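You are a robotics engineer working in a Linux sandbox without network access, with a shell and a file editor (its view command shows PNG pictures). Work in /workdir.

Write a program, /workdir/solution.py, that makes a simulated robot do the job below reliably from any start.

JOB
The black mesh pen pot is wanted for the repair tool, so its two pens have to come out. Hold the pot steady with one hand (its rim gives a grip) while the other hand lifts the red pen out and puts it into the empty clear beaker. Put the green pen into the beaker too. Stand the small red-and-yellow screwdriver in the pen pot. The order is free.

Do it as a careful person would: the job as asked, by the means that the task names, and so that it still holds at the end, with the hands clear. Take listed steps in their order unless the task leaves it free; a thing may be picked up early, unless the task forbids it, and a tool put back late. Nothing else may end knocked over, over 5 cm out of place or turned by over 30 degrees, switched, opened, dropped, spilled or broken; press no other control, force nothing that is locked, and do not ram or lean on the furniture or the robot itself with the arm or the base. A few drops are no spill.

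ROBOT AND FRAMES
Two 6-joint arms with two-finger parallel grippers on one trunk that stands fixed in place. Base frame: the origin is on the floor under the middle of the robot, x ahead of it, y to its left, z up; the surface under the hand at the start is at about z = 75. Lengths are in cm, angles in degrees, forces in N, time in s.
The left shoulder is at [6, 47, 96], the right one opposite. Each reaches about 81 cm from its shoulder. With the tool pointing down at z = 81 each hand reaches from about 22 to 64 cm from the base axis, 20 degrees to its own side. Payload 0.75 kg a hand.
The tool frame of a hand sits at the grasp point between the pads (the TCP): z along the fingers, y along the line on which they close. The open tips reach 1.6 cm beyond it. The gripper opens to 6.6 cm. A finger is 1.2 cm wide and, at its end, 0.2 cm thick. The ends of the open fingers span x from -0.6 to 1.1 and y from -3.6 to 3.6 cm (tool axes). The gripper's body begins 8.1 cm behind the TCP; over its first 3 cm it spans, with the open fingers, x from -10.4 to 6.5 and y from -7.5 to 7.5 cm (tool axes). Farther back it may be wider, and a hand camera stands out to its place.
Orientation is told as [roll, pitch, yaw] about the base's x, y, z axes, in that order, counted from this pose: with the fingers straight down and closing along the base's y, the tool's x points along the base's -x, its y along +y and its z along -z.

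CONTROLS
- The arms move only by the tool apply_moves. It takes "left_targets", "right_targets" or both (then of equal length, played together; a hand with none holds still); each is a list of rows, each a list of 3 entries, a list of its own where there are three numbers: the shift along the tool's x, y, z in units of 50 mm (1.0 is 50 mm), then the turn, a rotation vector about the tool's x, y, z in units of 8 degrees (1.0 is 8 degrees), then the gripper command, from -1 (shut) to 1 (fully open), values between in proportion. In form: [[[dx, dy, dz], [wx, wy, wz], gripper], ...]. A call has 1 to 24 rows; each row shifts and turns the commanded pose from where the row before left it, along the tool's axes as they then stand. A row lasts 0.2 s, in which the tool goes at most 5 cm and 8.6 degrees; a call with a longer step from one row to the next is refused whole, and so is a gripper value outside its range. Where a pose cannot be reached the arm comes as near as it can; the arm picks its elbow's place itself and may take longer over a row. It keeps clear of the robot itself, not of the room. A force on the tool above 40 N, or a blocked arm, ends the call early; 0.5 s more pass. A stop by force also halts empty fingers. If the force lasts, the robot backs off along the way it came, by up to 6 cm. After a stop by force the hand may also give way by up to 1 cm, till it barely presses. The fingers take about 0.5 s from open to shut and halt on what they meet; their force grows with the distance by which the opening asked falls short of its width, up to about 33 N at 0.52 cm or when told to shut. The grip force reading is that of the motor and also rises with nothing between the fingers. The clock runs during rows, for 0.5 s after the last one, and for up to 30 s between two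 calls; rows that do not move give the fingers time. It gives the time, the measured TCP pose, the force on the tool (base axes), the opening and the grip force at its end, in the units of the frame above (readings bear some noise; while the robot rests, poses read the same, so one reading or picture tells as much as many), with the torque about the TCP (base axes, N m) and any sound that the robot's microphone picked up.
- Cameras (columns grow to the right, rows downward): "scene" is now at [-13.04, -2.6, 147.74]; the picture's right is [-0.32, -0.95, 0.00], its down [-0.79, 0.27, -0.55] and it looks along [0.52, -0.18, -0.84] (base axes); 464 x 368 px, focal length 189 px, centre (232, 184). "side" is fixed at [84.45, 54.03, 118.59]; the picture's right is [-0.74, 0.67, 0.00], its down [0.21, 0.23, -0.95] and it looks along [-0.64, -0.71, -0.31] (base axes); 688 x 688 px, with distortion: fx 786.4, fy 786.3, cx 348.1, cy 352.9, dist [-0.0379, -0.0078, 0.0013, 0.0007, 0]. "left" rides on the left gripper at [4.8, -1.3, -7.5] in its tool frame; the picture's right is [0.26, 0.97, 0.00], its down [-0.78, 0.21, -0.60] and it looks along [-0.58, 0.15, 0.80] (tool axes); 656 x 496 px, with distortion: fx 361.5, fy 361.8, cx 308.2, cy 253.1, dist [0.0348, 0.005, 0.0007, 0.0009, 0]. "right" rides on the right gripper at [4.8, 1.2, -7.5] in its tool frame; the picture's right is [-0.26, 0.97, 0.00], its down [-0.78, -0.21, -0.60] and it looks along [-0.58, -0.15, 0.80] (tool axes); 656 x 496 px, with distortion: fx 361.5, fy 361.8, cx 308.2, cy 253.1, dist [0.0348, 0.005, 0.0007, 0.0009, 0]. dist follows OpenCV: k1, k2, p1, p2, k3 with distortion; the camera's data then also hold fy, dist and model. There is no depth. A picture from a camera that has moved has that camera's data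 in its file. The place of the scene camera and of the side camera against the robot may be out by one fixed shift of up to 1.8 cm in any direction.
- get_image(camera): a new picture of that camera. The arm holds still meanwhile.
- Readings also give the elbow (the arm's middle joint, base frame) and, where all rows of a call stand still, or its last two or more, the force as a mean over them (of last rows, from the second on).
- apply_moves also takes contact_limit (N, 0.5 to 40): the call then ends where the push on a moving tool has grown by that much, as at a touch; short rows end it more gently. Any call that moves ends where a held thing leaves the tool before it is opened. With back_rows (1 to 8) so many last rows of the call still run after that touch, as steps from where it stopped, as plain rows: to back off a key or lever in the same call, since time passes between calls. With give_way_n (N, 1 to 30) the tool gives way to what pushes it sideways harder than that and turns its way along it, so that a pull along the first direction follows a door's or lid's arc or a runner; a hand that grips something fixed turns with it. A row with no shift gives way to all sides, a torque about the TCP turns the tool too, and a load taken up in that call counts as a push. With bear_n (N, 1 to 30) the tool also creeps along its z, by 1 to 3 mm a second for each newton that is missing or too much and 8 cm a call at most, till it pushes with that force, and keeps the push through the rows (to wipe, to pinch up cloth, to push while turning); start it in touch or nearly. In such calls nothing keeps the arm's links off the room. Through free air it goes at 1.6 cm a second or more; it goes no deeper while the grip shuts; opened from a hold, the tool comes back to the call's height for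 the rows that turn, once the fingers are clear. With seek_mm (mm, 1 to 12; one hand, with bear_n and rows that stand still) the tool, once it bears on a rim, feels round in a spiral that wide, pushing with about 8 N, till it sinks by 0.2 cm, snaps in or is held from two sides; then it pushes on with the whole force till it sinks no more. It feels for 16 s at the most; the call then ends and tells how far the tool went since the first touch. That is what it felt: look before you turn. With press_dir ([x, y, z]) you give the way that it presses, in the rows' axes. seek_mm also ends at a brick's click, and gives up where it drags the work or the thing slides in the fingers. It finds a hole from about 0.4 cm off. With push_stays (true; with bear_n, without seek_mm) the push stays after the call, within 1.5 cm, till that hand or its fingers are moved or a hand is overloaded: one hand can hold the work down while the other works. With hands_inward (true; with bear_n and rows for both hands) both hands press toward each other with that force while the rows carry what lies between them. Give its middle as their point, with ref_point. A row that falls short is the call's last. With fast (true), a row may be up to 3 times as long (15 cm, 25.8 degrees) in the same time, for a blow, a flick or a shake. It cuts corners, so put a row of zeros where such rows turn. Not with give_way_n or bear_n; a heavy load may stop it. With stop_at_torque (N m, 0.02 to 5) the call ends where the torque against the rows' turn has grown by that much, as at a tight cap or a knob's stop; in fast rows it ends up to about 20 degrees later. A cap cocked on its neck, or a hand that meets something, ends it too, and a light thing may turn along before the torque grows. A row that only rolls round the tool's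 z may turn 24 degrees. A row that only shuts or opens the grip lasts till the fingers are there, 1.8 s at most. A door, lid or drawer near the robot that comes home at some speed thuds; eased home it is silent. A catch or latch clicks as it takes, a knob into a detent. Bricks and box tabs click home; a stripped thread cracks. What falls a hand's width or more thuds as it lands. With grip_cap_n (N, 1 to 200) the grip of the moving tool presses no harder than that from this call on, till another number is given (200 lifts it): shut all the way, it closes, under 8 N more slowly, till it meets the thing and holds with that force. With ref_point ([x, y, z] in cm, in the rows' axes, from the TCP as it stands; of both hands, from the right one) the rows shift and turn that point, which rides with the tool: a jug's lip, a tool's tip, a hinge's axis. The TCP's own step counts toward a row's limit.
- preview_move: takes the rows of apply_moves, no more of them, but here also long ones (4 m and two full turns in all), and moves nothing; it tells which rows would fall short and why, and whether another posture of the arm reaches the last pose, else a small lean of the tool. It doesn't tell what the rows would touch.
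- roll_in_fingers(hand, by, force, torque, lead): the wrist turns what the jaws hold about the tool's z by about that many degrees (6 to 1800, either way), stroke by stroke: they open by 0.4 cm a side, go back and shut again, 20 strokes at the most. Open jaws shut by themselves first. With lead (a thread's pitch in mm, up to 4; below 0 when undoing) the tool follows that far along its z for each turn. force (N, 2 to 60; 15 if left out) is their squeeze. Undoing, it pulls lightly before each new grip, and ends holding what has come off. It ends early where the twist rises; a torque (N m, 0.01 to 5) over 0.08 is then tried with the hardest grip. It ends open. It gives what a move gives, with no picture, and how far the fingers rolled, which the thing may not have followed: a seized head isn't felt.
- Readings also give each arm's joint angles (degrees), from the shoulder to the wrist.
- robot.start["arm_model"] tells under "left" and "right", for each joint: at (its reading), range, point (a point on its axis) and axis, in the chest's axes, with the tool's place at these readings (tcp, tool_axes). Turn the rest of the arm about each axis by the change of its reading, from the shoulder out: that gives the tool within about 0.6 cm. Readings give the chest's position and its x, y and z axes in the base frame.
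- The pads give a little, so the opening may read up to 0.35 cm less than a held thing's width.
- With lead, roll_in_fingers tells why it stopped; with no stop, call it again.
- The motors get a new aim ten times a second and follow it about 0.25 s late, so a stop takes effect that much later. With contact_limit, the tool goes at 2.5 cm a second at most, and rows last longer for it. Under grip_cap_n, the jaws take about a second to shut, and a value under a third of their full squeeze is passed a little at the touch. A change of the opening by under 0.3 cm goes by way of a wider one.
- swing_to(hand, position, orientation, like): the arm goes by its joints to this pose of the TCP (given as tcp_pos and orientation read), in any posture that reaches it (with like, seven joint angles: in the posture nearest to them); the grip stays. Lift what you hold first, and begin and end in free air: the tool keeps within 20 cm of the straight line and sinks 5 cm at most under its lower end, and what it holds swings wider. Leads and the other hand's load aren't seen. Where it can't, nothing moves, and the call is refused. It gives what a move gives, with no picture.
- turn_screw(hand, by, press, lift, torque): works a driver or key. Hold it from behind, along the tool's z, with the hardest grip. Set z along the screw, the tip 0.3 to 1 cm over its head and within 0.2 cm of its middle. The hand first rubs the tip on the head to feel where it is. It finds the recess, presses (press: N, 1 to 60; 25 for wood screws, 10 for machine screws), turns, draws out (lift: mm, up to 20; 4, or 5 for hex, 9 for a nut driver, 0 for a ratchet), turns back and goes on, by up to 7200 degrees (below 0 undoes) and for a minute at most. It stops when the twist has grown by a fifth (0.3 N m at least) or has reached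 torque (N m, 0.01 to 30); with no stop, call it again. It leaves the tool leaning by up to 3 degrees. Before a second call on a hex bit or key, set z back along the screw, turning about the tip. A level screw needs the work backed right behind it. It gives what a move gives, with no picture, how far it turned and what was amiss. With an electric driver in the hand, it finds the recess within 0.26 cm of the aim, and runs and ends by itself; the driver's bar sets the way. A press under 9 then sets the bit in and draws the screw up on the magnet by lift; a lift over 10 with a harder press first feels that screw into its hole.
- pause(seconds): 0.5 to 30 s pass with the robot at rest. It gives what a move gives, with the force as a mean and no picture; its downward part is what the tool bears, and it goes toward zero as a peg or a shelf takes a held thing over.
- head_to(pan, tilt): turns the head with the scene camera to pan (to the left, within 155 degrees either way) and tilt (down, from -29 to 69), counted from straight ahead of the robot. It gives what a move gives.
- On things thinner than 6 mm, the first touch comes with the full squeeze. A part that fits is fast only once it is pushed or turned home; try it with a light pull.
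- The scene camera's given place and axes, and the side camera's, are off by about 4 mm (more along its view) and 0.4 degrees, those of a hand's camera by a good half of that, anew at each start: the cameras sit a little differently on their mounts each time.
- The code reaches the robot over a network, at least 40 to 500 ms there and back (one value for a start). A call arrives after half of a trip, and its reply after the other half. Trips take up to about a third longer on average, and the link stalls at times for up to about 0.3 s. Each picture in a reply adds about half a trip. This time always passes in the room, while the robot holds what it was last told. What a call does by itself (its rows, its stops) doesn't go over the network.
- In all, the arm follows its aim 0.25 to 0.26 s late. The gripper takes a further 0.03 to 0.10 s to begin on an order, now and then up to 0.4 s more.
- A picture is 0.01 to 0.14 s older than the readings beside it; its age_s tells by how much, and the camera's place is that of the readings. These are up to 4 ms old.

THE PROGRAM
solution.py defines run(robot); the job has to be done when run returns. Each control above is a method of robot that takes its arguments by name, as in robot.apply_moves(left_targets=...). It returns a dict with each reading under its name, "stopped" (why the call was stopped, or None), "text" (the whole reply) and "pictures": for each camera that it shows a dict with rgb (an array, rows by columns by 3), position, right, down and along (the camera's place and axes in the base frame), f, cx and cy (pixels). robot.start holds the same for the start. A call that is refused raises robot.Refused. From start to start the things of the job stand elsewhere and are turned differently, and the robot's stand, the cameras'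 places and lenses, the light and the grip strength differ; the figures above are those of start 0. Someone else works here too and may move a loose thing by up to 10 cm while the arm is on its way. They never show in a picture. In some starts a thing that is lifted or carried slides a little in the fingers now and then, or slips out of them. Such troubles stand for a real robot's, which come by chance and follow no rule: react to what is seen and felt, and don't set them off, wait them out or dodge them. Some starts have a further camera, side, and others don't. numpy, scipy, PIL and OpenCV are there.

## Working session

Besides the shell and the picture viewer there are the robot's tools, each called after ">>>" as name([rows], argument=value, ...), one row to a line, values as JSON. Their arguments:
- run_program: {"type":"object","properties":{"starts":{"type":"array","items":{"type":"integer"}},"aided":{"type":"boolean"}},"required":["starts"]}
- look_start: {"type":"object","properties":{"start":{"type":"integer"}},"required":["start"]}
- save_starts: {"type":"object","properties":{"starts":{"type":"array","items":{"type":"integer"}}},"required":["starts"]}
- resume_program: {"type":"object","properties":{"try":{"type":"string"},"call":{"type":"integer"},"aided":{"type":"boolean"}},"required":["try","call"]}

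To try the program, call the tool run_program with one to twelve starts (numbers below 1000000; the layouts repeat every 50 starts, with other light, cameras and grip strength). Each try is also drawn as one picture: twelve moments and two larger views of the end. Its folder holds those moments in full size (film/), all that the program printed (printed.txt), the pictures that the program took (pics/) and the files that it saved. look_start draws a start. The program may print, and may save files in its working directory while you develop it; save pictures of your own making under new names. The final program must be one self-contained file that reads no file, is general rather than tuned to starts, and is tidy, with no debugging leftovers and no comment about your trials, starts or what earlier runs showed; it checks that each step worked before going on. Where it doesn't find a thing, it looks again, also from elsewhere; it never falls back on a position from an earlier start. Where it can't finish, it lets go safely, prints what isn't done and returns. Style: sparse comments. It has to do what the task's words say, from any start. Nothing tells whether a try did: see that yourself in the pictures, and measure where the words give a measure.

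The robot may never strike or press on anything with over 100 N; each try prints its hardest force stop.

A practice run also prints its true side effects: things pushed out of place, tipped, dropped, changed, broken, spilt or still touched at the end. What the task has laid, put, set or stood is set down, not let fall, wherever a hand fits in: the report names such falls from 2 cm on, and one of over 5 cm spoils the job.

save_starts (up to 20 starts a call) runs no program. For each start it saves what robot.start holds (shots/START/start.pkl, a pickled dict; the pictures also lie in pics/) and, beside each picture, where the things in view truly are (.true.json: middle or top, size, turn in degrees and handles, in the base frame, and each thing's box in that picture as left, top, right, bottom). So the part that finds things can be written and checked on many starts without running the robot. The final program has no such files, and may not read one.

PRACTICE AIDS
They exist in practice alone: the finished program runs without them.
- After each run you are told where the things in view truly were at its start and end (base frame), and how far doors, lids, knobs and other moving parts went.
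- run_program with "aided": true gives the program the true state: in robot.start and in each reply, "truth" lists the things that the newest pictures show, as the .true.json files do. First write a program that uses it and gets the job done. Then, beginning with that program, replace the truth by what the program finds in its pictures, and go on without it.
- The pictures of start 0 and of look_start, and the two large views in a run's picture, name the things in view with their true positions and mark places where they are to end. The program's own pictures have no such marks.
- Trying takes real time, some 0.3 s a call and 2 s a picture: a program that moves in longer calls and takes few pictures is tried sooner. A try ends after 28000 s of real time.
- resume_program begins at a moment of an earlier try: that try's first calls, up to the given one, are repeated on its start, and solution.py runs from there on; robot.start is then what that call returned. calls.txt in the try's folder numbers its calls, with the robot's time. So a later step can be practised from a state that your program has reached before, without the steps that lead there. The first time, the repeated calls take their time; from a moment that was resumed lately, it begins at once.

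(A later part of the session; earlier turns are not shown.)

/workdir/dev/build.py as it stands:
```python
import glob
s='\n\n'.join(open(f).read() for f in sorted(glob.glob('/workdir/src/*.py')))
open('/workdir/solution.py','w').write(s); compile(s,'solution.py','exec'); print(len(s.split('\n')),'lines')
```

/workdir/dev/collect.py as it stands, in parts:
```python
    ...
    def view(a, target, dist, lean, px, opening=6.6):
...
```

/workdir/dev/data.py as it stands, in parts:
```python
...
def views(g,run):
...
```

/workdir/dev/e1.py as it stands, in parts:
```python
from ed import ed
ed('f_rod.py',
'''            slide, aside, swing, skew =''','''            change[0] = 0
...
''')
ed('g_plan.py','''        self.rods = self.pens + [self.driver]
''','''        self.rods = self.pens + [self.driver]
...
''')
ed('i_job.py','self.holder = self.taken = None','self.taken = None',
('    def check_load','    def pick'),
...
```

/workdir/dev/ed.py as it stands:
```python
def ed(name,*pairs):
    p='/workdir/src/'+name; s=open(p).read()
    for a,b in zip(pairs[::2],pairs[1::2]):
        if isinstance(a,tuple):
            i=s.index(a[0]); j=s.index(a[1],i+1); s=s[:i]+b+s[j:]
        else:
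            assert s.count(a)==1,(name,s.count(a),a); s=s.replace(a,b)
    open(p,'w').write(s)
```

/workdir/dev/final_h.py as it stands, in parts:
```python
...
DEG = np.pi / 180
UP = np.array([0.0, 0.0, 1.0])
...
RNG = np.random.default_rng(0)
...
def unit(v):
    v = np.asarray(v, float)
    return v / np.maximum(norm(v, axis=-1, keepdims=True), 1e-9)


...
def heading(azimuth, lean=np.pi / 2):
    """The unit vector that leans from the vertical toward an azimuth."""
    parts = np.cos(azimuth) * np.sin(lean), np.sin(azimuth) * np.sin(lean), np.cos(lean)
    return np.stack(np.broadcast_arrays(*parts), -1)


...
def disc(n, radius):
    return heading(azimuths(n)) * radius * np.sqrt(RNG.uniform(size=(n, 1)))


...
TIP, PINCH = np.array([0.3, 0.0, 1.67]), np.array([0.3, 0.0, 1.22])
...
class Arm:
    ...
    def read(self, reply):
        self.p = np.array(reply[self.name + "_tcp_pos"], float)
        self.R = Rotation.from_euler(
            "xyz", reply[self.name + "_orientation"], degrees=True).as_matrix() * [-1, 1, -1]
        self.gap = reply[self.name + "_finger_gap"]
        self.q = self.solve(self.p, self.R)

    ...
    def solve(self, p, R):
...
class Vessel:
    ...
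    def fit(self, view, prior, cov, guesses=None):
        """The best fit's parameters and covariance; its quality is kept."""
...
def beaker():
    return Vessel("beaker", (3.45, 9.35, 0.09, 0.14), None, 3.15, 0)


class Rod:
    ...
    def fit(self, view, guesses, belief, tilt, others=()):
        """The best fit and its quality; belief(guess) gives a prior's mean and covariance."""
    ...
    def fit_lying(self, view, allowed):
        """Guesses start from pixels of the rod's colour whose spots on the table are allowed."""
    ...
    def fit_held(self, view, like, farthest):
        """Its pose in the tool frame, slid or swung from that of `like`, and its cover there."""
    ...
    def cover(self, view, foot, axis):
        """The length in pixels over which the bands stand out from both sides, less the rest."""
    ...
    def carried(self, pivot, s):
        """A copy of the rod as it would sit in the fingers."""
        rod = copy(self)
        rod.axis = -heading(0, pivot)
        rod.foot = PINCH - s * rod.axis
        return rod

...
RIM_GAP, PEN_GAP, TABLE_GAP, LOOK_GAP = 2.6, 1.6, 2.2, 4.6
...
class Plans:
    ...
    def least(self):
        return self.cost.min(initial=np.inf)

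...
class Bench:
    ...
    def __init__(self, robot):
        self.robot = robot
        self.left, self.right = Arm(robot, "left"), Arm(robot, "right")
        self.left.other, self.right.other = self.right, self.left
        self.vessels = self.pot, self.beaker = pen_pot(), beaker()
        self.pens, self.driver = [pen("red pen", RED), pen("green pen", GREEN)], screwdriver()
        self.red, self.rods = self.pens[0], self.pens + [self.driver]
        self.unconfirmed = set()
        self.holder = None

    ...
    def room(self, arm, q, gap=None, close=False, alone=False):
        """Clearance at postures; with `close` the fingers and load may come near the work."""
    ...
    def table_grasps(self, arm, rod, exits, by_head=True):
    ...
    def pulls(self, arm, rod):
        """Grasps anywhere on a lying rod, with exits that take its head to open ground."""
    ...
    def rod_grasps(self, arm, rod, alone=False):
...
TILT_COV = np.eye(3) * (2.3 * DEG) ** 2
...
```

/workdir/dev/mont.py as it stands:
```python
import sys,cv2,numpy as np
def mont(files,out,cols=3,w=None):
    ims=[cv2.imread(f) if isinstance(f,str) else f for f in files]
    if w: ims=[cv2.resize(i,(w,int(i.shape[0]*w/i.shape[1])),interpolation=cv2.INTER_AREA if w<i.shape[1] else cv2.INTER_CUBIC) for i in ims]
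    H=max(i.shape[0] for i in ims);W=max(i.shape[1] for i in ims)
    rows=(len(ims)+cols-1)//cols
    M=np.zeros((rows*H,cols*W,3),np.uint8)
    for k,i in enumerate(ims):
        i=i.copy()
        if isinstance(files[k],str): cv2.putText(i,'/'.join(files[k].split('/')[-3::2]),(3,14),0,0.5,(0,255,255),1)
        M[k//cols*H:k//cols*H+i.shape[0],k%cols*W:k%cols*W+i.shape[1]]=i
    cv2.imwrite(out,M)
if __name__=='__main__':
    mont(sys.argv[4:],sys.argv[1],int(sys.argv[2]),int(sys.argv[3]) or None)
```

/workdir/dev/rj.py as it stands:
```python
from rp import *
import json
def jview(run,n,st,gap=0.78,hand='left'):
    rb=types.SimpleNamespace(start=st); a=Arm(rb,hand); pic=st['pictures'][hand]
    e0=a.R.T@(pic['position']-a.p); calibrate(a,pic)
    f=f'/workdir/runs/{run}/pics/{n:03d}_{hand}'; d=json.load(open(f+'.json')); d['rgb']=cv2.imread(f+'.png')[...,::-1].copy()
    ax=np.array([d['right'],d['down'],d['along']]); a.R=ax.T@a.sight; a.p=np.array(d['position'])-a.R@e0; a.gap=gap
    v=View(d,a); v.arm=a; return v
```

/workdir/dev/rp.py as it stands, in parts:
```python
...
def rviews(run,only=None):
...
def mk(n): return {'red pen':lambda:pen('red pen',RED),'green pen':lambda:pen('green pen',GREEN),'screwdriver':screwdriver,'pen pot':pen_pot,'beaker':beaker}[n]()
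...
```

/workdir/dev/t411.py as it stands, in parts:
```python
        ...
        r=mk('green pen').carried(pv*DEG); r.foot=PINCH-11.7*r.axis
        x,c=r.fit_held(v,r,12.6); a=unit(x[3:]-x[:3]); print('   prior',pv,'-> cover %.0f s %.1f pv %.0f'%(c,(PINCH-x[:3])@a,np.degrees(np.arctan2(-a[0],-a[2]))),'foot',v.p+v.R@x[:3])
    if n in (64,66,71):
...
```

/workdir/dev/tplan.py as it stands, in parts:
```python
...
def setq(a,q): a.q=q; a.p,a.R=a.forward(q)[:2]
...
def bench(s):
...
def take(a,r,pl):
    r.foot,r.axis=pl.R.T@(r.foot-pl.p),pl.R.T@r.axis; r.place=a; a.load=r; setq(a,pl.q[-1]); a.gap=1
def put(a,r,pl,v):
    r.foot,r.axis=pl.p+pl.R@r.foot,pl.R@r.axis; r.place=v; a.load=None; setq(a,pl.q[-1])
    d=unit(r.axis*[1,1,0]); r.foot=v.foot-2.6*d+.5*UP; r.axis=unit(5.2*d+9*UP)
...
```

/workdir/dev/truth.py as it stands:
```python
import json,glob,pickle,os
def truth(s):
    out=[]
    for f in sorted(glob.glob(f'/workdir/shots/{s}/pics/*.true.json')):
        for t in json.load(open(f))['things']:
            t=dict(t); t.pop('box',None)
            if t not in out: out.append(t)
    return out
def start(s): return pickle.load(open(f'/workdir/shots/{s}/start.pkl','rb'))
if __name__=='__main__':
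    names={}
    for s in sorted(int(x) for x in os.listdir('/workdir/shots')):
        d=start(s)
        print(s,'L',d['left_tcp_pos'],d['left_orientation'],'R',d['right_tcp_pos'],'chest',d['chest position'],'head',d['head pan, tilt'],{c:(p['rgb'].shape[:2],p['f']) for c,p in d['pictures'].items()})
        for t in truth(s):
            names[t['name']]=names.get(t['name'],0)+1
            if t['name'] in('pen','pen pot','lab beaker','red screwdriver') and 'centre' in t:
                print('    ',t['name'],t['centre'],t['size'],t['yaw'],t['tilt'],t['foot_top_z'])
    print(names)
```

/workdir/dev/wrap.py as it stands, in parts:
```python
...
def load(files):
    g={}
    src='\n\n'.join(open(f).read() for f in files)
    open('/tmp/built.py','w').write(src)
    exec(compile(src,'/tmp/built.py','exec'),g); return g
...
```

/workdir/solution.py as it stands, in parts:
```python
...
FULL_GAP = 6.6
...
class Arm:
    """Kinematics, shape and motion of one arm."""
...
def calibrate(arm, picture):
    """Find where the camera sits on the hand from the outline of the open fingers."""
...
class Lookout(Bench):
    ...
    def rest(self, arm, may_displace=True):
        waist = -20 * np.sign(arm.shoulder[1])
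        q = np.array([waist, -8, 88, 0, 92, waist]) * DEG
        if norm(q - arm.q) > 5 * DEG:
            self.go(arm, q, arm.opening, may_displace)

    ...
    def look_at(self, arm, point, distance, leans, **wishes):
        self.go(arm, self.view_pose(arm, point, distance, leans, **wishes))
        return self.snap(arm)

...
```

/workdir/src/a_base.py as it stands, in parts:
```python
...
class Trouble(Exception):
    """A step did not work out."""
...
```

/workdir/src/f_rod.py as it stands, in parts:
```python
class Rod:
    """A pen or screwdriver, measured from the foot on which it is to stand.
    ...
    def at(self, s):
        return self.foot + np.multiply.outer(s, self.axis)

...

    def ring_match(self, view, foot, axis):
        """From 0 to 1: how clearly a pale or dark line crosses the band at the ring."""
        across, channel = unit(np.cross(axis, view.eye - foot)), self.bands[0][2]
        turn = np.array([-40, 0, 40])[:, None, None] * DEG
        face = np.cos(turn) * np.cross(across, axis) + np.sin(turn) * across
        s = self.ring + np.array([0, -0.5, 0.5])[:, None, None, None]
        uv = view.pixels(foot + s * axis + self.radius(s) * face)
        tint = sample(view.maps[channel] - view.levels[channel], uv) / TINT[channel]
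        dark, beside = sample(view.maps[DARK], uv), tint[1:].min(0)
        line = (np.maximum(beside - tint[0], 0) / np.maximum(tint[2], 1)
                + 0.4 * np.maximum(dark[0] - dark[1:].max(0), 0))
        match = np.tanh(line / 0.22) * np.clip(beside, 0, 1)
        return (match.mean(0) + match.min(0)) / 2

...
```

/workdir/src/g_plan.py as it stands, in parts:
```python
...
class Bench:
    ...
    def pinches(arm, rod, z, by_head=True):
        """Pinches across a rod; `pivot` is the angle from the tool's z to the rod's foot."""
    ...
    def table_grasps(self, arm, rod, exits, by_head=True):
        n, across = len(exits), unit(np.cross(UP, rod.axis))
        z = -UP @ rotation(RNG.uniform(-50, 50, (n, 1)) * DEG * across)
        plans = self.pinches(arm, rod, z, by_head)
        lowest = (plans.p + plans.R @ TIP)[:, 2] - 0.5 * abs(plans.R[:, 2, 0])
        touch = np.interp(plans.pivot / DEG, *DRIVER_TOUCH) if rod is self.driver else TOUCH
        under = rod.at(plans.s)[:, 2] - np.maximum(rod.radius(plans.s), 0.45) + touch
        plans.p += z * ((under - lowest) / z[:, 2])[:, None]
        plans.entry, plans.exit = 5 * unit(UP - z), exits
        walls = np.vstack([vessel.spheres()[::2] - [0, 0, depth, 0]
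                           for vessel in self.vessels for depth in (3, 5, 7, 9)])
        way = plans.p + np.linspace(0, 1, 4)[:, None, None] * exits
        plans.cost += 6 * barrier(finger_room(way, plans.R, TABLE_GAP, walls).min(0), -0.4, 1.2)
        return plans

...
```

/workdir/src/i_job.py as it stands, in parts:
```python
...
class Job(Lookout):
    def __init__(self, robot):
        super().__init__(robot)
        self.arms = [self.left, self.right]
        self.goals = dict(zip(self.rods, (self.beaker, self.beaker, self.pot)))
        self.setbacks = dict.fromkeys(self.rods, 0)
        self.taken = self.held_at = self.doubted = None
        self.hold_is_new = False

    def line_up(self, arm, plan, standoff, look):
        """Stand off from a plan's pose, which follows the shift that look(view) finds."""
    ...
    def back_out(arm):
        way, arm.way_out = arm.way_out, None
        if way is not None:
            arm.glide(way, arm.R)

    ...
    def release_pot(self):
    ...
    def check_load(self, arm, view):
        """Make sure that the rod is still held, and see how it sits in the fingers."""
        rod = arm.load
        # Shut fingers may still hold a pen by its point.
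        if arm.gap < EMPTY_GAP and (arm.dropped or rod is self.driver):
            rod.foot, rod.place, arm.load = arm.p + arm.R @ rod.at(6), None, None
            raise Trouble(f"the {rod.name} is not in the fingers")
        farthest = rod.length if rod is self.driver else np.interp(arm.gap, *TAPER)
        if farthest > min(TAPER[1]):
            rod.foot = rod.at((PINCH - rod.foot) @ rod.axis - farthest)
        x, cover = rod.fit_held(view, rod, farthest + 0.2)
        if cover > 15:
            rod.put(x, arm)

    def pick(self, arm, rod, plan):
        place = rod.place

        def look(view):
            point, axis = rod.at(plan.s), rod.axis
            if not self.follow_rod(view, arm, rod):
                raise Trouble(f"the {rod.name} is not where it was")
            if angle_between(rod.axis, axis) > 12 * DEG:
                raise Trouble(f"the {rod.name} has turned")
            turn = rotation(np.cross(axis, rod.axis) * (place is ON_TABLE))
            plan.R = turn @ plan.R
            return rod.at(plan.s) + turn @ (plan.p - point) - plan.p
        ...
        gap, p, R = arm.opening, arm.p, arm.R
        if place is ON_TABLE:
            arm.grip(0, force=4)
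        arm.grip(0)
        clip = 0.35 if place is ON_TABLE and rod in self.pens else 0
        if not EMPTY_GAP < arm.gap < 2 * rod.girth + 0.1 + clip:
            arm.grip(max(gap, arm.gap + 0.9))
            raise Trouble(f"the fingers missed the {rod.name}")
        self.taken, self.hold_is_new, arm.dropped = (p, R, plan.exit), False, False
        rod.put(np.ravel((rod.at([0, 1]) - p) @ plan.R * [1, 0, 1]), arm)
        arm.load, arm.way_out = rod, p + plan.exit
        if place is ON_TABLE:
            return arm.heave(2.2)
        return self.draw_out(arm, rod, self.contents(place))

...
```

```bash
cd /workdir/dev && cat > t490.py <<'E'
from rj import *
st=pickle.load(open('/workdir/shots/490/start.pkl','rb'))
r=mk('green pen').carried(28*DEG,11)
def desc(x):
    a=unit(x[3:]-x[:3]); return 'pivot %.0f s %.1f y %.2f skew %.1f'%(np.arctan2(-a[0],-a[2])/DEG,(PINCH-x[:3])@a,x[1],a[1]/DEG)
for n in (129,132,134,136,140):
    v=jview('091_start490',n,st)
    x,c=r.fit_held(v,r,12.6)
    c0=r.cover(v,(v.p+v.R@r.foot)[None],(v.R@r.axis)[None])
    print(n,desc(x),'cover %.0f'%c,'before',c0.round(), 'gravity pivot %.0f'%(np.arctan2(-v.R[2,0],-v.R[2,2])/DEG))
    if n==129: r.put(x,None)
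v=jview('091_start490',132,st)
for s in (9.5,12):
    print(s,[(p,int(r.cover(v,*[(k)[None] for k in (v.p+v.R@r.carried(p*DEG,s).foot,v.R@r.carried(p*DEG,s).axis)])[0])) for p in range(-90,100,10)])
E
python t490.py; sed -n 1,25p tplan.py; sed -n 104,110p ../runs/091_start490/calls.txt
```

```text
129 pivot 21 s 11.9 y 0.31 skew -1.5 cover 102 before [73.] gravity pivot -6
132 pivot -20 s 12.0 y 0.36 skew -1.8 cover -0 before [-120.] gravity pivot 7
134 pivot -20 s 12.0 y 0.36 skew -1.8 cover -0 before [-120.] gravity pivot 33
136 pivot -20 s 12.0 y 0.37 skew -1.8 cover -0 before [-119.] gravity pivot 37
140 pivot -20 s 12.0 y 0.35 skew -1.7 cover -0 before [-117.] gravity pivot 38
9.5 [(-90, -5), (-80, -3), (-70, -2), (-60, -2), (-50, -3), (-40, 0), (-30, 0), (-20, 0), (-10, -36), (0, -71), (10, -105), (20, -146), (30, -166), (40, -170), (50, -167), (60, -175), (70, -176), (80, -184), (90, -186)]
12 [(-90, 0), (-80, 0), (-70, 0), (-60, 0), (-50, 0), (-40, 0), (-30, 0), (-20, -2), (-10, -33), (0, -56), (10, -84), (20, -114), (30, -100), (40, -91), (50, -80), (60, -76), (70, -70), (80, -78), (90, -84)]
from data import *
from truth import start,truth
import os
g=wrap.load(sorted(glob.glob('/workdir/src/[a-g]_*.py'))); globals().update(g)
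import time
TOUCHING=int(os.environ.get('T',0))
def setq(a,q): a.q=q; a.p,a.R=a.forward(q)[:2]
def touch(B):
    a,b=B.pens; m=(a.at(11.2)+b.at(11.2))/2; d=unit(a.at(11.2)-b.at(11.2)); o=unit((m-B.pot.foot)*[1,1,0]); m=m+o*(3.12-norm((m-B.pot.foot)[:2]))
    a.axis=unit(m+.46*d-a.foot); b.axis=unit(m-.46*d-b.foot)
def bench(s):
    st=start(s); T=truth(s); B=Bench(types.SimpleNamespace(start=st))
    for a in(B.left,B.right): calibrate(a,st['pictures'][a.name])
    for v,n in((B.pot,'pen pot'),(B.beaker,'lab beaker')): v.foot=np.r_[true(T,n)[0]['centre'][:2],75]
    pens=true(T,'pen'); a=ax(pens[0]); pens.sort(key=lambda t:np.cross(a,t['centre'])[2])
    for r,t in zip(B.pens,pens): r.axis=ax(t); r.foot=t['centre']-7.1*r.axis; r.place=B.pot
    t=true(T,'red screwdriver')[0]; r=B.driver; r.axis=ax(t); r.foot=t['centre']-5.1*r.axis; r.place='table'
    if TOUCHING==2: touch(B)
    return B
def take(a,r,pl):
    r.foot,r.axis=pl.R.T@(r.foot-pl.p),pl.R.T@r.axis; r.place=a; a.load=r; setq(a,pl.q[-1]); a.gap=1
def put(a,r,pl,v):
    r.foot,r.axis=pl.p+pl.R@r.foot,pl.R@r.axis; r.place=v; a.load=None; setq(a,pl.q[-1])
    d=unit(r.axis*[1,1,0]); r.foot=v.foot-2.6*d+.5*UP; r.axis=unit(5.2*d+9*UP)
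sl=lambda pl:int(angle_between(pl.R[:,2],-UP)/DEG)
104 263.6 s apply_moves
105 267.2 s apply_moves
106 267.4 s get_image
107 273.5 s apply_moves
108 273.6 s get_image
109 277.8 s apply_moves
110 278.0 s get_image
```

```bash
cd /workdir/dev && cat > t490b.py <<'E'
exec(open('tplan.py').read().split('def take(')[0])
B=bench(490); A=(B.left,B.right)
for a in A:
    w=-20*np.sign(a.shoulder[1]); setq(a,np.array([w,-8,88,0,92,w])*DEG)
o,r=B.pens; az=-75*DEG; o.foot=B.beaker.foot-2.5*heading(az)+.4*UP; o.axis=unit(5.2*heading(az)+9*UP); o.place=B.beaker; r.place='table'
for h in (77,257):
  for dx in (0,-1):
    r.axis=heading(h*DEG); r.foot=np.array([23+dx,16.9,75.5])-7.1*r.axis
    for a in A:
        pl=B.table_grasps(a,r,disc(6000,16)+2*UP,by_head=False); ok=np.isfinite(pl.cost)
        q=a.solve(pl.p,pl.R); room=B.room(a,q[ok],TABLE_GAP,True,True)
        print(h,dx,a.name,'grasps',ok.sum(),'room max',room.max(initial=-9).round(2),(room>0).sum(),'pull',B.pulls(a,r).least(),'take',B.rod_grasps(a,r,True).least())
E
python t490b.py; cd ..; P=runs/091_start490; python dev/mont.py /tmp/m.png 2 656 $P/pics/183_left.png $P/film/11_514s.png
```

```text
77 0 left grasps 1737 room max 0.42 436 pull 3.4975132999840555 take 5.02225539593566
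77 0 right grasps 63 room max -0.86 0 pull inf take inf
77 -1 left grasps 3134 room max 0.08 143 pull 4.196927184911601 take 6.817402103898802
77 -1 right grasps 212 room max -1.2 0 pull inf take inf
257 0 left grasps 1945 room max 0.55 640 pull 3.54245760086164 take inf
257 0 right grasps 30 room max -0.86 0 pull inf take inf
257 -1 left grasps 3336 room max 0.11 177 pull 4.479215040504382 take inf
257 -1 right grasps 179 room max -1.21 0 pull inf take inf
```

```bash
cd /workdir/dev && cat > t490c.py <<'E'
from rj import *
st=pickle.load(open('/workdir/shots/490/start.pkl','rb'))
r=mk('green pen'); v=jview('091_start490',183,st,6.6)
x,q=r.fit_lying(v,lambda s:norm(s[:,:2]-[23,17],axis=1)<9); print(x.round(1),q)
b=mk('beaker')
for n in (171,173,176,179):
    v=jview('091_start490',n,st,6.6); x,cov=b.fit(v,np.r_[28.4,13.1,75,0,0,0],block_diag(np.diag([2,2,.45])**2,TILT_COV),None); print(n,x[:3].round(1),b.quality)
E
python t490c.py
```

```text
[21.1 12.3 75.1 24.  26.2 75.1] 0.9603060711206902
171 [28.5 13.5 75.1] 0.856196217049599
173 [28.5 13.1 75.6] 0.6751957887908832
176 [29.  12.5 75.5] 0.5391593131254295
179 [28.4 14.7 74.7] 0.8138126492080678
```

View /tmp/m.png

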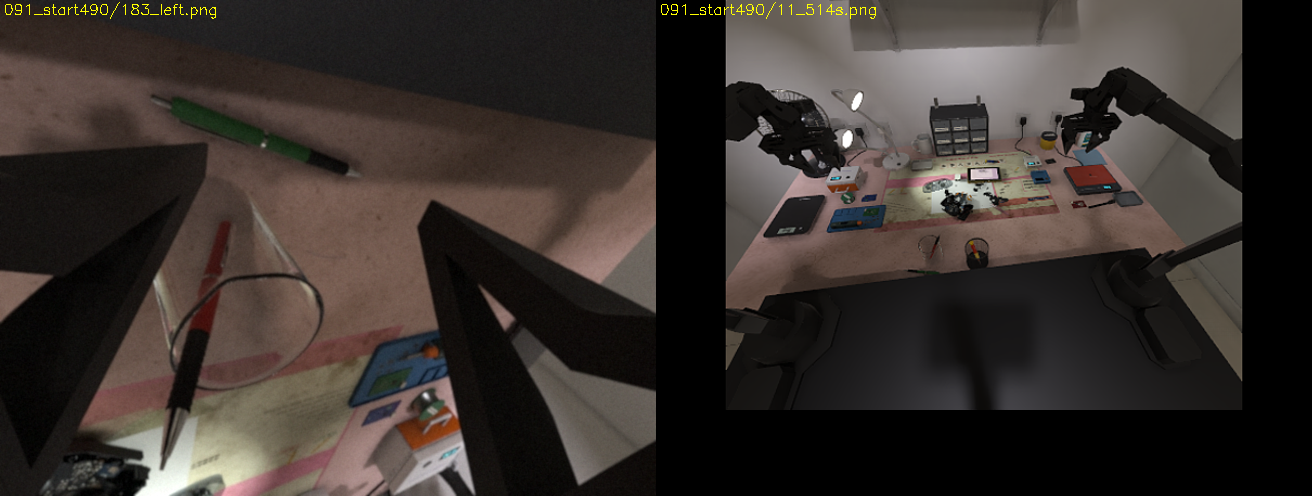

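```bash
cd /workdir/dev && python - <<'E'
from ed import ed
ed('g_plan.py', '''        plans = self.pinches(arm, rod, z, by_head)
        lowest = (plans.p + plans.R @ TIP)[:, 2] - 0.5 * abs(plans.R[:, 2, 0])
''', '''        lean = RNG.uniform(-1, 1, n) * (not by_head)
        z = unit(z + 0.17 * np.outer(lean, across))
        plans = self.pinches(arm, rod, z, by_head)
        plans.cost += 3 * abs(lean)
        lowest = (plans.p + plans.R @ TIP)[:, 2] - abs(plans.R[:, 2]) @ [0.5, TABLE_GAP / 2, 0]
''')
E
sed -i 's/16.9,75.5/19.2,75.1/; s/for dx in (0,-1)/for dx in (-0.5,-2)/; s/for a in A:\n        pl/XX/' t490b.py; python t490b.py | grep left
cat > scanc.py <<'E'
from rp import *
from multiprocessing import Pool
def one(run):
    out=[];n=0
    for v in rviews(run,lambda rec:rec['arms'][rec['arm']]['load'] is not None):
        r=v.arm.load; n+=1
        if v.arm.gap<0.13: continue
        c0=r.cover(v,(v.p+v.R@r.foot)[None],(v.R@r.axis)[None])[0]
        if c0<-25:
            x,c=r.fit_held(v,r,12.6)
            if c<=15: out.append((v.run,v.n,r.name,round(c0),round(c),round(np.arctan2(-r.axis[0],-r.axis[2])/DEG),v.arm.gap))
    return n,out
runs=[f[:-10] for f in sorted(glob.glob('/workdir/runs/0[5-8]*/views.pkl'))]
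with Pool(4) as p: R=p.map(one,runs)
print(len(runs),sum(r[0] for r in R))
for _,o in R:
    for l in o: print(*l)
E
timeout 560 python scanc.py 2>&1 | tail -40
```

```text
77 -0.5 left grasps 2761 room max 1.84 405 pull 3.689976964051397 take inf
77 -2 left grasps 3676 room max 0.96 186 pull 4.812492982120524 take inf
257 -0.5 left grasps 3024 room max 1.91 568 pull 4.085213684041685 take inf
257 -2 left grasps 3800 room max 0.85 298 pull 4.934540565584631 take inf
98 817
065_start312 54 red pen -38 12 18 0.32
066_start373 146 green pen -61 0 27 0.77
071_start430 57 green pen -118 0 21 0.78
071_start430 61 green pen -118 0 21 0.78
071_start430 63 green pen -117 0 21 0.78
071_start430 65 green pen -109 -6 21 0.78
071_start430 70 green pen -118 0 21 0.78
```

```bash
cd /workdir/dev && cat > t430.py <<'E'
from rp import *
ims=[]
for run,ns in(('071_start430',range(50,62)),('066_start373',range(143,149))):
    for v in rviews(run,lambda rec:rec['n'] in ns):
        im=cv2.resize(v.picture['rgb'][...,::-1],(400,302)); cv2.putText(im,f'{run} {v.n} {v.arm.name}',(3,14),0,0.5,(0,255,255)); ims.append(im)
while len(ims)%4: ims.append(ims[0]*0)
cv2.imwrite('/tmp/m.png',np.vstack([np.hstack(ims[i:i+4]) for i in range(0,len(ims),4)]))
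E
python t430.py; cat ../runs/071_start430/printed.txt ../runs/066_start373/printed.txt; awk '$1>=48 && $1<=58' ../runs/071_start430/trace.txt | cut -c1-220
```

```text
203 Done: both pens are in the beaker and the screwdriver stands in the pen pot.
48 near g lifted 76
54 Setback: no free pose over the beaker.
72 Setback: the right arm stopped: stopped in row 3 (right hand): the force on the tool passed its limit at 40 N 
207 Done: both pens are in the beaker and the screwdriver stands in the pen pot.
48     pen pot  q [0.79] of 66 [26.05 -4.96 75.23] d [ 0.2  -0.07  0.25] tilt [-1.7 -2.1  0.2]
48     track 1 green pen q 0.77 tool shift [-0.07 -0.05 -0.08]
48     track 1 green pen q 0.77 tool shift [ 0.01  0.02 -0.01]
49       glide right [23.73 -8.75 89.89] err [-0.16 -0.13 -0.24] F [-0.3, 0.5, -10.2] gap 1.57
50       glide right [23.73 -8.75 89.89] err [-0.03 -0.1  -0.07] F [-1.3, -1.6, -9.2] gap 1.57
51       glide right [23.74 -8.68 89.1 ] err [0.23 0.21 0.4 ] F [1.4, 2.3, 7.7] gap 1.57
52       glide right [23.79 -8.5  88.38] err [-0.06 -0.05  0.03] F [0.3, 2.3, 5.8] gap 1.57
53       glide right [23.83 -8.33 87.67] err [ 0.05 -0.19 -0.11] F [0.4, 0.7, 6.3] gap 1.57
54       glide right [23.87 -8.16 86.95] err [-0.04  0.03 -0.04] F [1.5, -0.2, 6.5] gap 1.57
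55       grip right 0 gap 0.87 23.2
56       glide right [21.15 -8.71 99.  ] err [-0.06 -0.09 -0.37] F [0.6, -0.2, -10.1] gap 0.78
56 stand right
57     held green pen cover -0 s 12.0 pv -22
```

View /tmp/m.png

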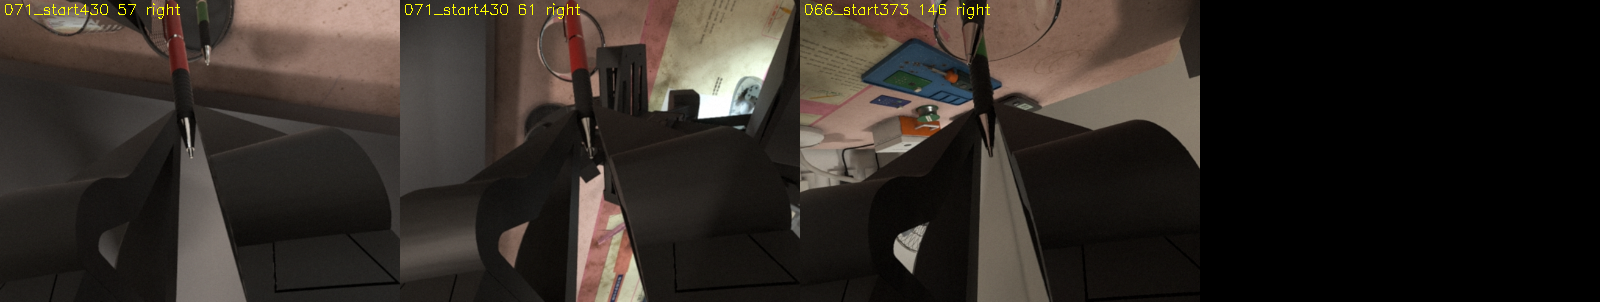

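```bash
cd /workdir/dev && grep -n "def heading" -A6 ../src/a_base.py && python - <<'E'
from ed import ed
ed('f_rod.py', '''    def ring_match(self, view, foot, axis):
''', '''    def fit_swing(self, view, arm):
        """Renew its pose in an arm's fingers from a picture that the other hand has taken."""
        best, s = np.zeros(4), (PINCH - self.foot) @ self.axis
        for shift, swing in ((3, 100), (2, 15), (0.7, 5)):
            x = best + RNG.uniform(-1, 1, (8000, 4)) * [shift, shift, shift, swing * DEG]
            rod = self.carried(x[:, 3], s)
            cover = self.cover(view, arm.p + x[:, :3] + rod.foot @ arm.R.T, rod.axis @ arm.R.T)
            k = np.argmax(cover)
            best = x[k]
        if cover[k] > 30:
            self.foot, self.axis = rod.foot[k], rod.axis[k]

    def has_vanished(self, view):
        """Whether the held rod's bands ought to be in sight and are not."""
        return self.cover(view, view.p + [view.R @ self.foot], [self.axis] @ view.R.T)[0] < -50

    def ring_match(self, view, foot, axis):
''')
ed('i_job.py', "        self.hold_is_new = False\n\n", "        self.hold_is_new = self.seen_from_side = False\n\n",
'''        if cover > 15:
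            rod.put(x, arm)

''', '''        if cover > 15:
            rod.put(x, arm)
        elif rod.has_vanished(view) and not self.seen_from_side:
            self.see_from_side(arm)
            raise Trouble(f"the {rod.name} was out of its hand's sight")

    def see_from_side(self, arm):
        self.seen_from_side = True
        self.back_out(arm)
        self.release_pot()
        self.rest(arm)
        arm.load.fit_swing(self.look_at(arm.other, arm.p - 6 * UP, 26, (55, 85)), arm)

''',
'''        self.taken, self.hold_is_new, arm.dropped = (p, R, plan.exit), False, False
''', '''        self.taken = p, R, plan.exit
        self.hold_is_new = self.seen_from_side = arm.dropped = False
''')
E
cat > mk490.py <<'E'
from rj import *
st=pickle.load(open('/workdir/shots/490/start.pkl','rb')); rb=types.SimpleNamespace(start=st); cal={}
for h in('left','right'):
    a=Arm(rb,h); calibrate(a,st['pictures'][h]); cal[h]=(a.eye.tolist(),a.sight.tolist())
am=json.loads(json.dumps(st['arm_model'],default=lambda o:o.tolist()))
open('/workdir/solution.py','a').write(f'''

def run(robot):
    robot.start.setdefault("arm_model", {am})
    job = Job(robot); L, R = job.arms
    for a in job.arms:
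        a.eye, a.sight = map(np.array, {cal}[a.name]); a.opening = 0
    job.pot.foot, job.beaker.foot = np.array([24.5, -2.9, 75]), np.array([28.5, 13.5, 75])
    for v in job.vessels: v.cov = np.eye(3)
    red, green = job.pens
    red.foot, red.axis, red.place = job.beaker.foot + [-0.5, 1, 0.4], unit(np.array([0.9, -3.5, 9])), job.beaker
    c = green.carried(21 * DEG, 11.9); green.foot, green.axis, green.place, L.load = c.foot + [0, 0.2, 0], c.axis, L, green
    job.holder, job.held_at, R.way_out = R, (R.p, R.R), R.p + 4.5 * unit(UP - R.R[:, 2])
    job.taken = L.p, L.R, UP
    job.rods = job.pens
    fit = Rod.fit_swing
    def logged(self, view, arm):
        fit(self, view, arm); print("pivot", np.arctan2(-self.axis[0], -self.axis[2]) / DEG, "middle", arm.p + arm.R @ self.at(7.1), "tcp", arm.p, "eye", view.eye)
        cv2.imwrite("side.png", view.picture["rgb"][..., ::-1])
    Rod.fit_swing = logged
    job.tune = lambda arm: None
    job.run()
''')
E
cd .. && python dev/build.py && cd dev && python mk490.py; awk '$1>=105 && $1<=112' ../runs/091_start490/calls.txt; grep -c get_image <(awk '$1<=108' ../runs/091_start490/calls.txt); ls ../runs/091_start490/pics/*.png | grep -v /000_ | grep -n 132_left
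```

```text
70:def heading(azimuth, lean=np.pi / 2):
71-    """The unit vector that leans from the vertical toward an azimuth."""
72-    parts = np.cos(azimuth) * np.sin(lean), np.sin(azimuth) * np.sin(lean), np.cos(lean)
73-    return np.stack(np.broadcast_arrays(*parts), -1)
74-
75-
76-def angle_between(a, b):
1709 lines
105 267.2 s apply_moves
106 267.4 s get_image
107 273.5 s apply_moves
108 273.6 s get_image
109 277.8 s apply_moves
110 278.0 s get_image
111 280.0 s apply_moves
112 280.2 s get_image
32
32:../runs/091_start490/pics/132_left.png
```

>>> resume_program(try="091_start490", call=107)

```text
start 490: the program ran to its end; ended at 332 s after 28 calls; force stops 0; side effects: none; picture: runs/093_start490/film.png
truly, at the start (base frame, cm): pen pot middle [24.2, -3.1, 79.9], turned -145.0 degrees; pen middle [23.1, -2.8, 81.4], turned -144.0 degrees; beaker top [28.5, 13.2, 75.4], turned 27.0 degrees; pen middle [24.2, -4.3, 81.4], turned -148.0 degrees; red screwdriver middle [58.1, -7.2, 75.7], turned -151.0 degrees; pen pot top [24.2, -3.1, 75.4], turned -145.0 degrees; lab beaker middle [28.3, 13.1, 79.7], turned 27.0 degrees; thumb stick middle [47.6, 3.0, 78.2], turned to -0.0 degrees (shut 0.0, open 20.0); pair of tweezers middle [48.2, -14.9, 75.5], turned -134.0 degrees; tweezer leg middle [47.8, -16.1, 75.5], turned to -0.0 degrees (shut 0.0, open 4.0); thumb stick middle [53.7, 6.1, 78.3], turned to -0.0 degrees (shut 0.0, open 20.0); ribbon cable middle [50.4, 0.7, 77.7], turned to 0.1 degrees (shut 0.0, open 50.0); worn battery pack middle [46.8, 0.6, 75.3], turned -34.0 degrees; opened gamepad middle [51.6, 3.3, 76.6], turned -90.0 degrees; swivel cap middle [52.9, -10.1, 75.8], turned to -0.0 degrees (shut 0.0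, open 360.0); ribbon loop middle [52.1, -0.3, 78.1], turned to -0.0 degrees (shut 0.0, open 50.0)
truly, at the end (base frame, cm): pen pot middle [24.5, -2.9, 79.9], turned -138.0 degrees; pen middle [28.4, 11.8, 81.9], turned -76.0 degrees; beaker top [28.5, 13.2, 75.4], turned 27.0 degrees; pen middle [27.7, 14.0, 81.7], turned 174.0 degrees; red screwdriver middle [58.1, -7.2, 75.7], turned -151.0 degrees; pen pot top [24.5, -2.9, 75.4], turned -138.0 degrees; cordless soldering iron middle [47.8, 46.7, 76.2], turned -90.0 degrees; green circuit board middle [54.2, 41.0, 75.6], turned -90.0 degrees; soldering tray middle [51.5, 46.0, 75.7], turned -90.0 degrees; lab beaker middle [28.3, 13.1, 79.7], turned 27.0 degrees; red circuit board middle [46.5, -52.0, 75.3], turned -90.0 degrees; tweezer leg middle [47.8, -16.1, 75.5], turned to -0.0 degrees (shut 0.0, open 4.0); pair of tweezers middle [48.2, -14.9, 75.5], turned -134.0 degrees; test key middle [63.7, -42.4, 76.8], slid to -0.0 (shut 0.0, open 0.2)
truly, parts that move: thumb stick turns from 0 (shut) to 20 (open) degrees: -0 at the start, -0 to -0 on the way, -0 at the end; tweezer leg turns from 0 (shut) to 4 (open) degrees: -0 at the start, -0 to -0 on the way, -0 at the end; thumb stick turns from 0 (shut) to 20 (open) degrees: -0 at the start, -0 to -0 on the way, -0 at the end; ribbon cable turns from 0 (shut) to 50 (open) degrees: 0.1 at the start, 0.1 to 0.1 on the way, 0.1 at the end; swivel cap turns from 0 (shut) to 360 (open) degrees: -0 at the start, -0 to -0 on the way, -0 at the end; ribbon loop turns from 0 (shut) to 50 (open) degrees: -0 at the start, -0 to -0 on the way, -0 at the end; flex tail turns from 0 (shut) to 50 (open) degrees: -0 at the start, -0 to -0 on the way, -0 at the end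; flex contact pad turns from 0 (shut) to 50 (open) degrees: 1.5 at the start, 1.5 to 1.5 on the way, 1.5 at the end
pivot -31.583941753694738 middle [ 40.93837628  35.47592799 107.05310857] tcp [ 37.58  35.86 112.54] eye [ 32.30961447  10.02356607 110.91905238]
Setback: the green pen was out of its hand's sight.
Done: both pens are in the beaker and the screwdriver stands in the pen pot.
```

View /workdir/runs/093_start490/side.png

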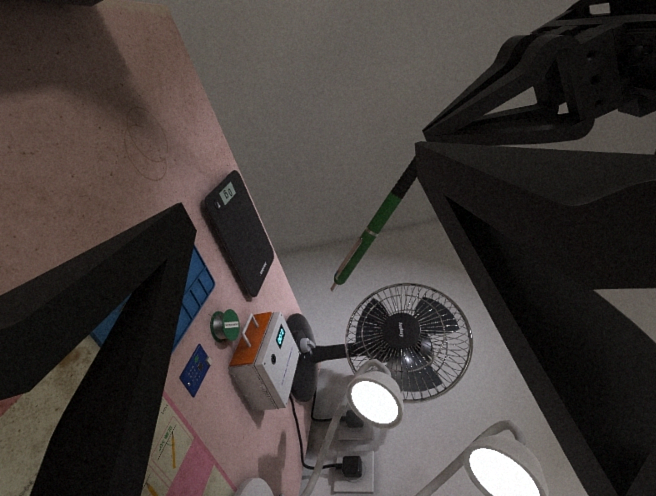

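```bash
cd /workdir && python - <<'E'
s=open('solution.py').read()
a=s.index("    c = green.carried(21"); b=s.index("    job.tune = lambda")
s=s[:a]+'''    green.foot = np.array([23., 17, 75])
    d = job.driver; d.foot, d.axis, d.place = np.array([21.7, -4.1, 75.5]), unit(np.array([5, 2.8, 9.3])), job.pot
    for a in job.arms: a.opening = FULL_GAP
'''+s[b:]
open('solution.py','w').write(s)
E
```

```text
(no output)
```

>>> resume_program(try="091_start490", call=208)

```text
start 490: the program ran to its end; ended at 776 s after 116 calls; force stops 0; side effects: none; picture: runs/094_start490/film.png
truly, at the start (base frame, cm): pen pot middle [24.2, -3.1, 79.9], turned -145.0 degrees; pen middle [23.1, -2.8, 81.4], turned -144.0 degrees; beaker top [28.5, 13.2, 75.4], turned 27.0 degrees; pen middle [24.2, -4.3, 81.4], turned -148.0 degrees; red screwdriver middle [58.1, -7.2, 75.7], turned -151.0 degrees; pen pot top [24.2, -3.1, 75.4], turned -145.0 degrees; lab beaker middle [28.3, 13.1, 79.7], turned 27.0 degrees; thumb stick middle [47.6, 3.0, 78.2], turned to -0.0 degrees (shut 0.0, open 20.0); pair of tweezers middle [48.2, -14.9, 75.5], turned -134.0 degrees; tweezer leg middle [47.8, -16.1, 75.5], turned to -0.0 degrees (shut 0.0, open 4.0); thumb stick middle [53.7, 6.1, 78.3], turned to -0.0 degrees (shut 0.0, open 20.0); ribbon cable middle [50.4, 0.7, 77.7], turned to 0.1 degrees (shut 0.0, open 50.0); worn battery pack middle [46.8, 0.6, 75.3], turned -34.0 degrees; opened gamepad middle [51.6, 3.3, 76.6], turned -90.0 degrees; swivel cap middle [52.9, -10.1, 75.8], turned to -0.0 degrees (shut 0.0, open 360.0); ribbon loop middle [52.1, -0.3, 78.1], turned to -0.0 degrees (shut 0.0, open 50.0)
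truly, at the end (base frame, cm): pen pot middle [24.5, -2.9, 79.9], turned -138.0 degrees; pen middle [28.2, 12.9, 81.6], turned -86.0 degrees; beaker top [28.8, 13.7, 75.4], turned 27.0 degrees; pen middle [29.6, 12.8, 81.6], turned -98.0 degrees; red screwdriver middle [23.8, -2.9, 79.9], turned 30.0 degrees; pen pot top [24.5, -2.9, 75.4], turned -138.0 degrees; cordless soldering iron middle [47.8, 46.7, 76.2], turned -90.0 degrees; lab beaker middle [28.7, 13.7, 79.7], turned 27.0 degrees; green circuit board middle [54.2, 41.0, 75.6], turned -90.0 degrees; soldering tray middle [51.5, 46.0, 75.7], turned -90.0 degrees; red circuit board middle [46.5, -52.0, 75.3], turned -90.0 degrees; tweezer leg middle [47.8, -16.1, 75.5], turned to -0.0 degrees (shut 0.0, open 4.0); pair of tweezers middle [48.2, -14.9, 75.5], turned -134.0 degrees; test key middle [63.7, -42.4, 76.8], slid to -0.0 (shut 0.0, open 0.2)
truly, parts that move: thumb stick turns from 0 (shut) to 20 (open) degrees: -0 at the start, -0 to -0 on the way, -0 at the end; tweezer leg turns from 0 (shut) to 4 (open) degrees: -0 at the start, -0 to -0 on the way, -0 at the end; thumb stick turns from 0 (shut) to 20 (open) degrees: -0 at the start, -0 to -0 on the way, -0 at the end; ribbon cable turns from 0 (shut) to 50 (open) degrees: 0.1 at the start, 0.1 to 0.1 on the way, 0.1 at the end; swivel cap turns from 0 (shut) to 360 (open) degrees: -0 at the start, -2.2 to -0 on the way, -2.1 at the end; ribbon loop turns from 0 (shut) to 50 (open) degrees: -0 at the start, -0 to -0 on the way, -0 at the end; flex contact pad turns from 0 (shut) to 50 (open) degrees: 1.5 at the start, 1.5 to 1.5 on the way, 1.5 at the end; flex tail turns from 0 (shut) to 50 (open) degrees: -0 at the start, -0 to -0 on the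 way, -0 at the end
Setback: the target has moved.
Setback: the green pen had to be moved to open ground first.
Done: both pens are in the beaker and the screwdriver stands in the pen pot.
```

```bash
cd /workdir && python dev/build.py && cp solution.py dev/final_i.py && awk 'length>100' solution.py; python - <<'E'
import ast,collections,re
s=open('/workdir/solution.py').read(); t=ast.parse(s)
used=collections.Counter(re.findall(r'[A-Za-z_]\w*',s))
defs=[n.name for n in ast.walk(t) if isinstance(n,(ast.FunctionDef,ast.ClassDef))]+[n.id for n in ast.walk(t) if isinstance(n,ast.Name) and isinstance(n.ctx,ast.Store)]+[n.attr for n in ast.walk(t) if isinstance(n,ast.Attribute) and isinstance(n.ctx,ast.Store)]
print('used once:',sorted({d for d in defs if used[d]<2}))
print(re.findall(r'.*(?:print\(|open\(|imwrite|truth|pickle|sleep).*',s))
E
grep -n "#" solution.py | cut -c1-125
```

```text
1709 lines
used once: ['__getitem__']
['            print(f"Setback: {trouble}.")', '            print(f"Not done: the {rod.name} is not in the {self.goals[rod].name}.")', '            print("Done: both pens are in the beaker and the screwdriver stands in the pen pot.")']
20:# Tall things stand along the back of the bench and in its far left corner.
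102:# ---------------------------------------------------------------- arms
104:# Spheres (x, y, z, radius) in the tool frame: camera housing, hand camera, wrist and rail.
116:# How far friction lets each joint trail its command, and what each cm of outreach adds.
236:        # The waist bears no weight and makes up most of its lag by itself.
254:            # Near full stretch, the joints' friction reads as a large force.
275:        # In the first stage, joints that reverse take up their play.
310:# ---------------------------------------------------------------- pictures
316:# Edges of one finger in the tool frame, y counted from its pad at the tip.
734:                # The ring's place tells the swing of a rod that is seen foreshortened.
847:# ---------------------------------------------------------------- planning
850:# The fingertips meet the table when they seem this far above a lying rod's underside.
851:# The screwdriver seems lower still at the pivots at which the camera looks straight down on it.
854:# By the pivot in degrees: a cost for how badly the hand's camera sees a held rod and its goal.
1056:        # The last two points are where the hand needs room to take the rod by its head.
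1101:                # A finger that comes down along a neighbour just wedges it aside.
1109:        # At these pivots the rod shows only between the fingers, which have to open for a look.
1176:# ---------------------------------------------------------------- looking
1180:# Where the hand cameras are aimed in a search of the bench.
1320:                    # A faint fit that leans as before, or a clear one that does not, barely counts.
1352:# ---------------------------------------------------------------- the job
1355:# By the fingers' gap: how far from its foot a pen is held that has slid onto its point.
1357:# The screwdriver lies among small parts on a loose sheet, which the fingertips keep clear of.
1407:        # The shoulder moves in jerks; one that carries the hand too low is taken back.
1466:        # Shut fingers may still hold a pen by its point.
1503:            # Set askew about the handle's resting point, the fingers swing the tip clear of parts.
1530:            # A second pen in the fingers may hide behind the first; the other hand sees both.
1603:            # Little of the vessel shows from here, so a second doubt is left to the closer look.
```

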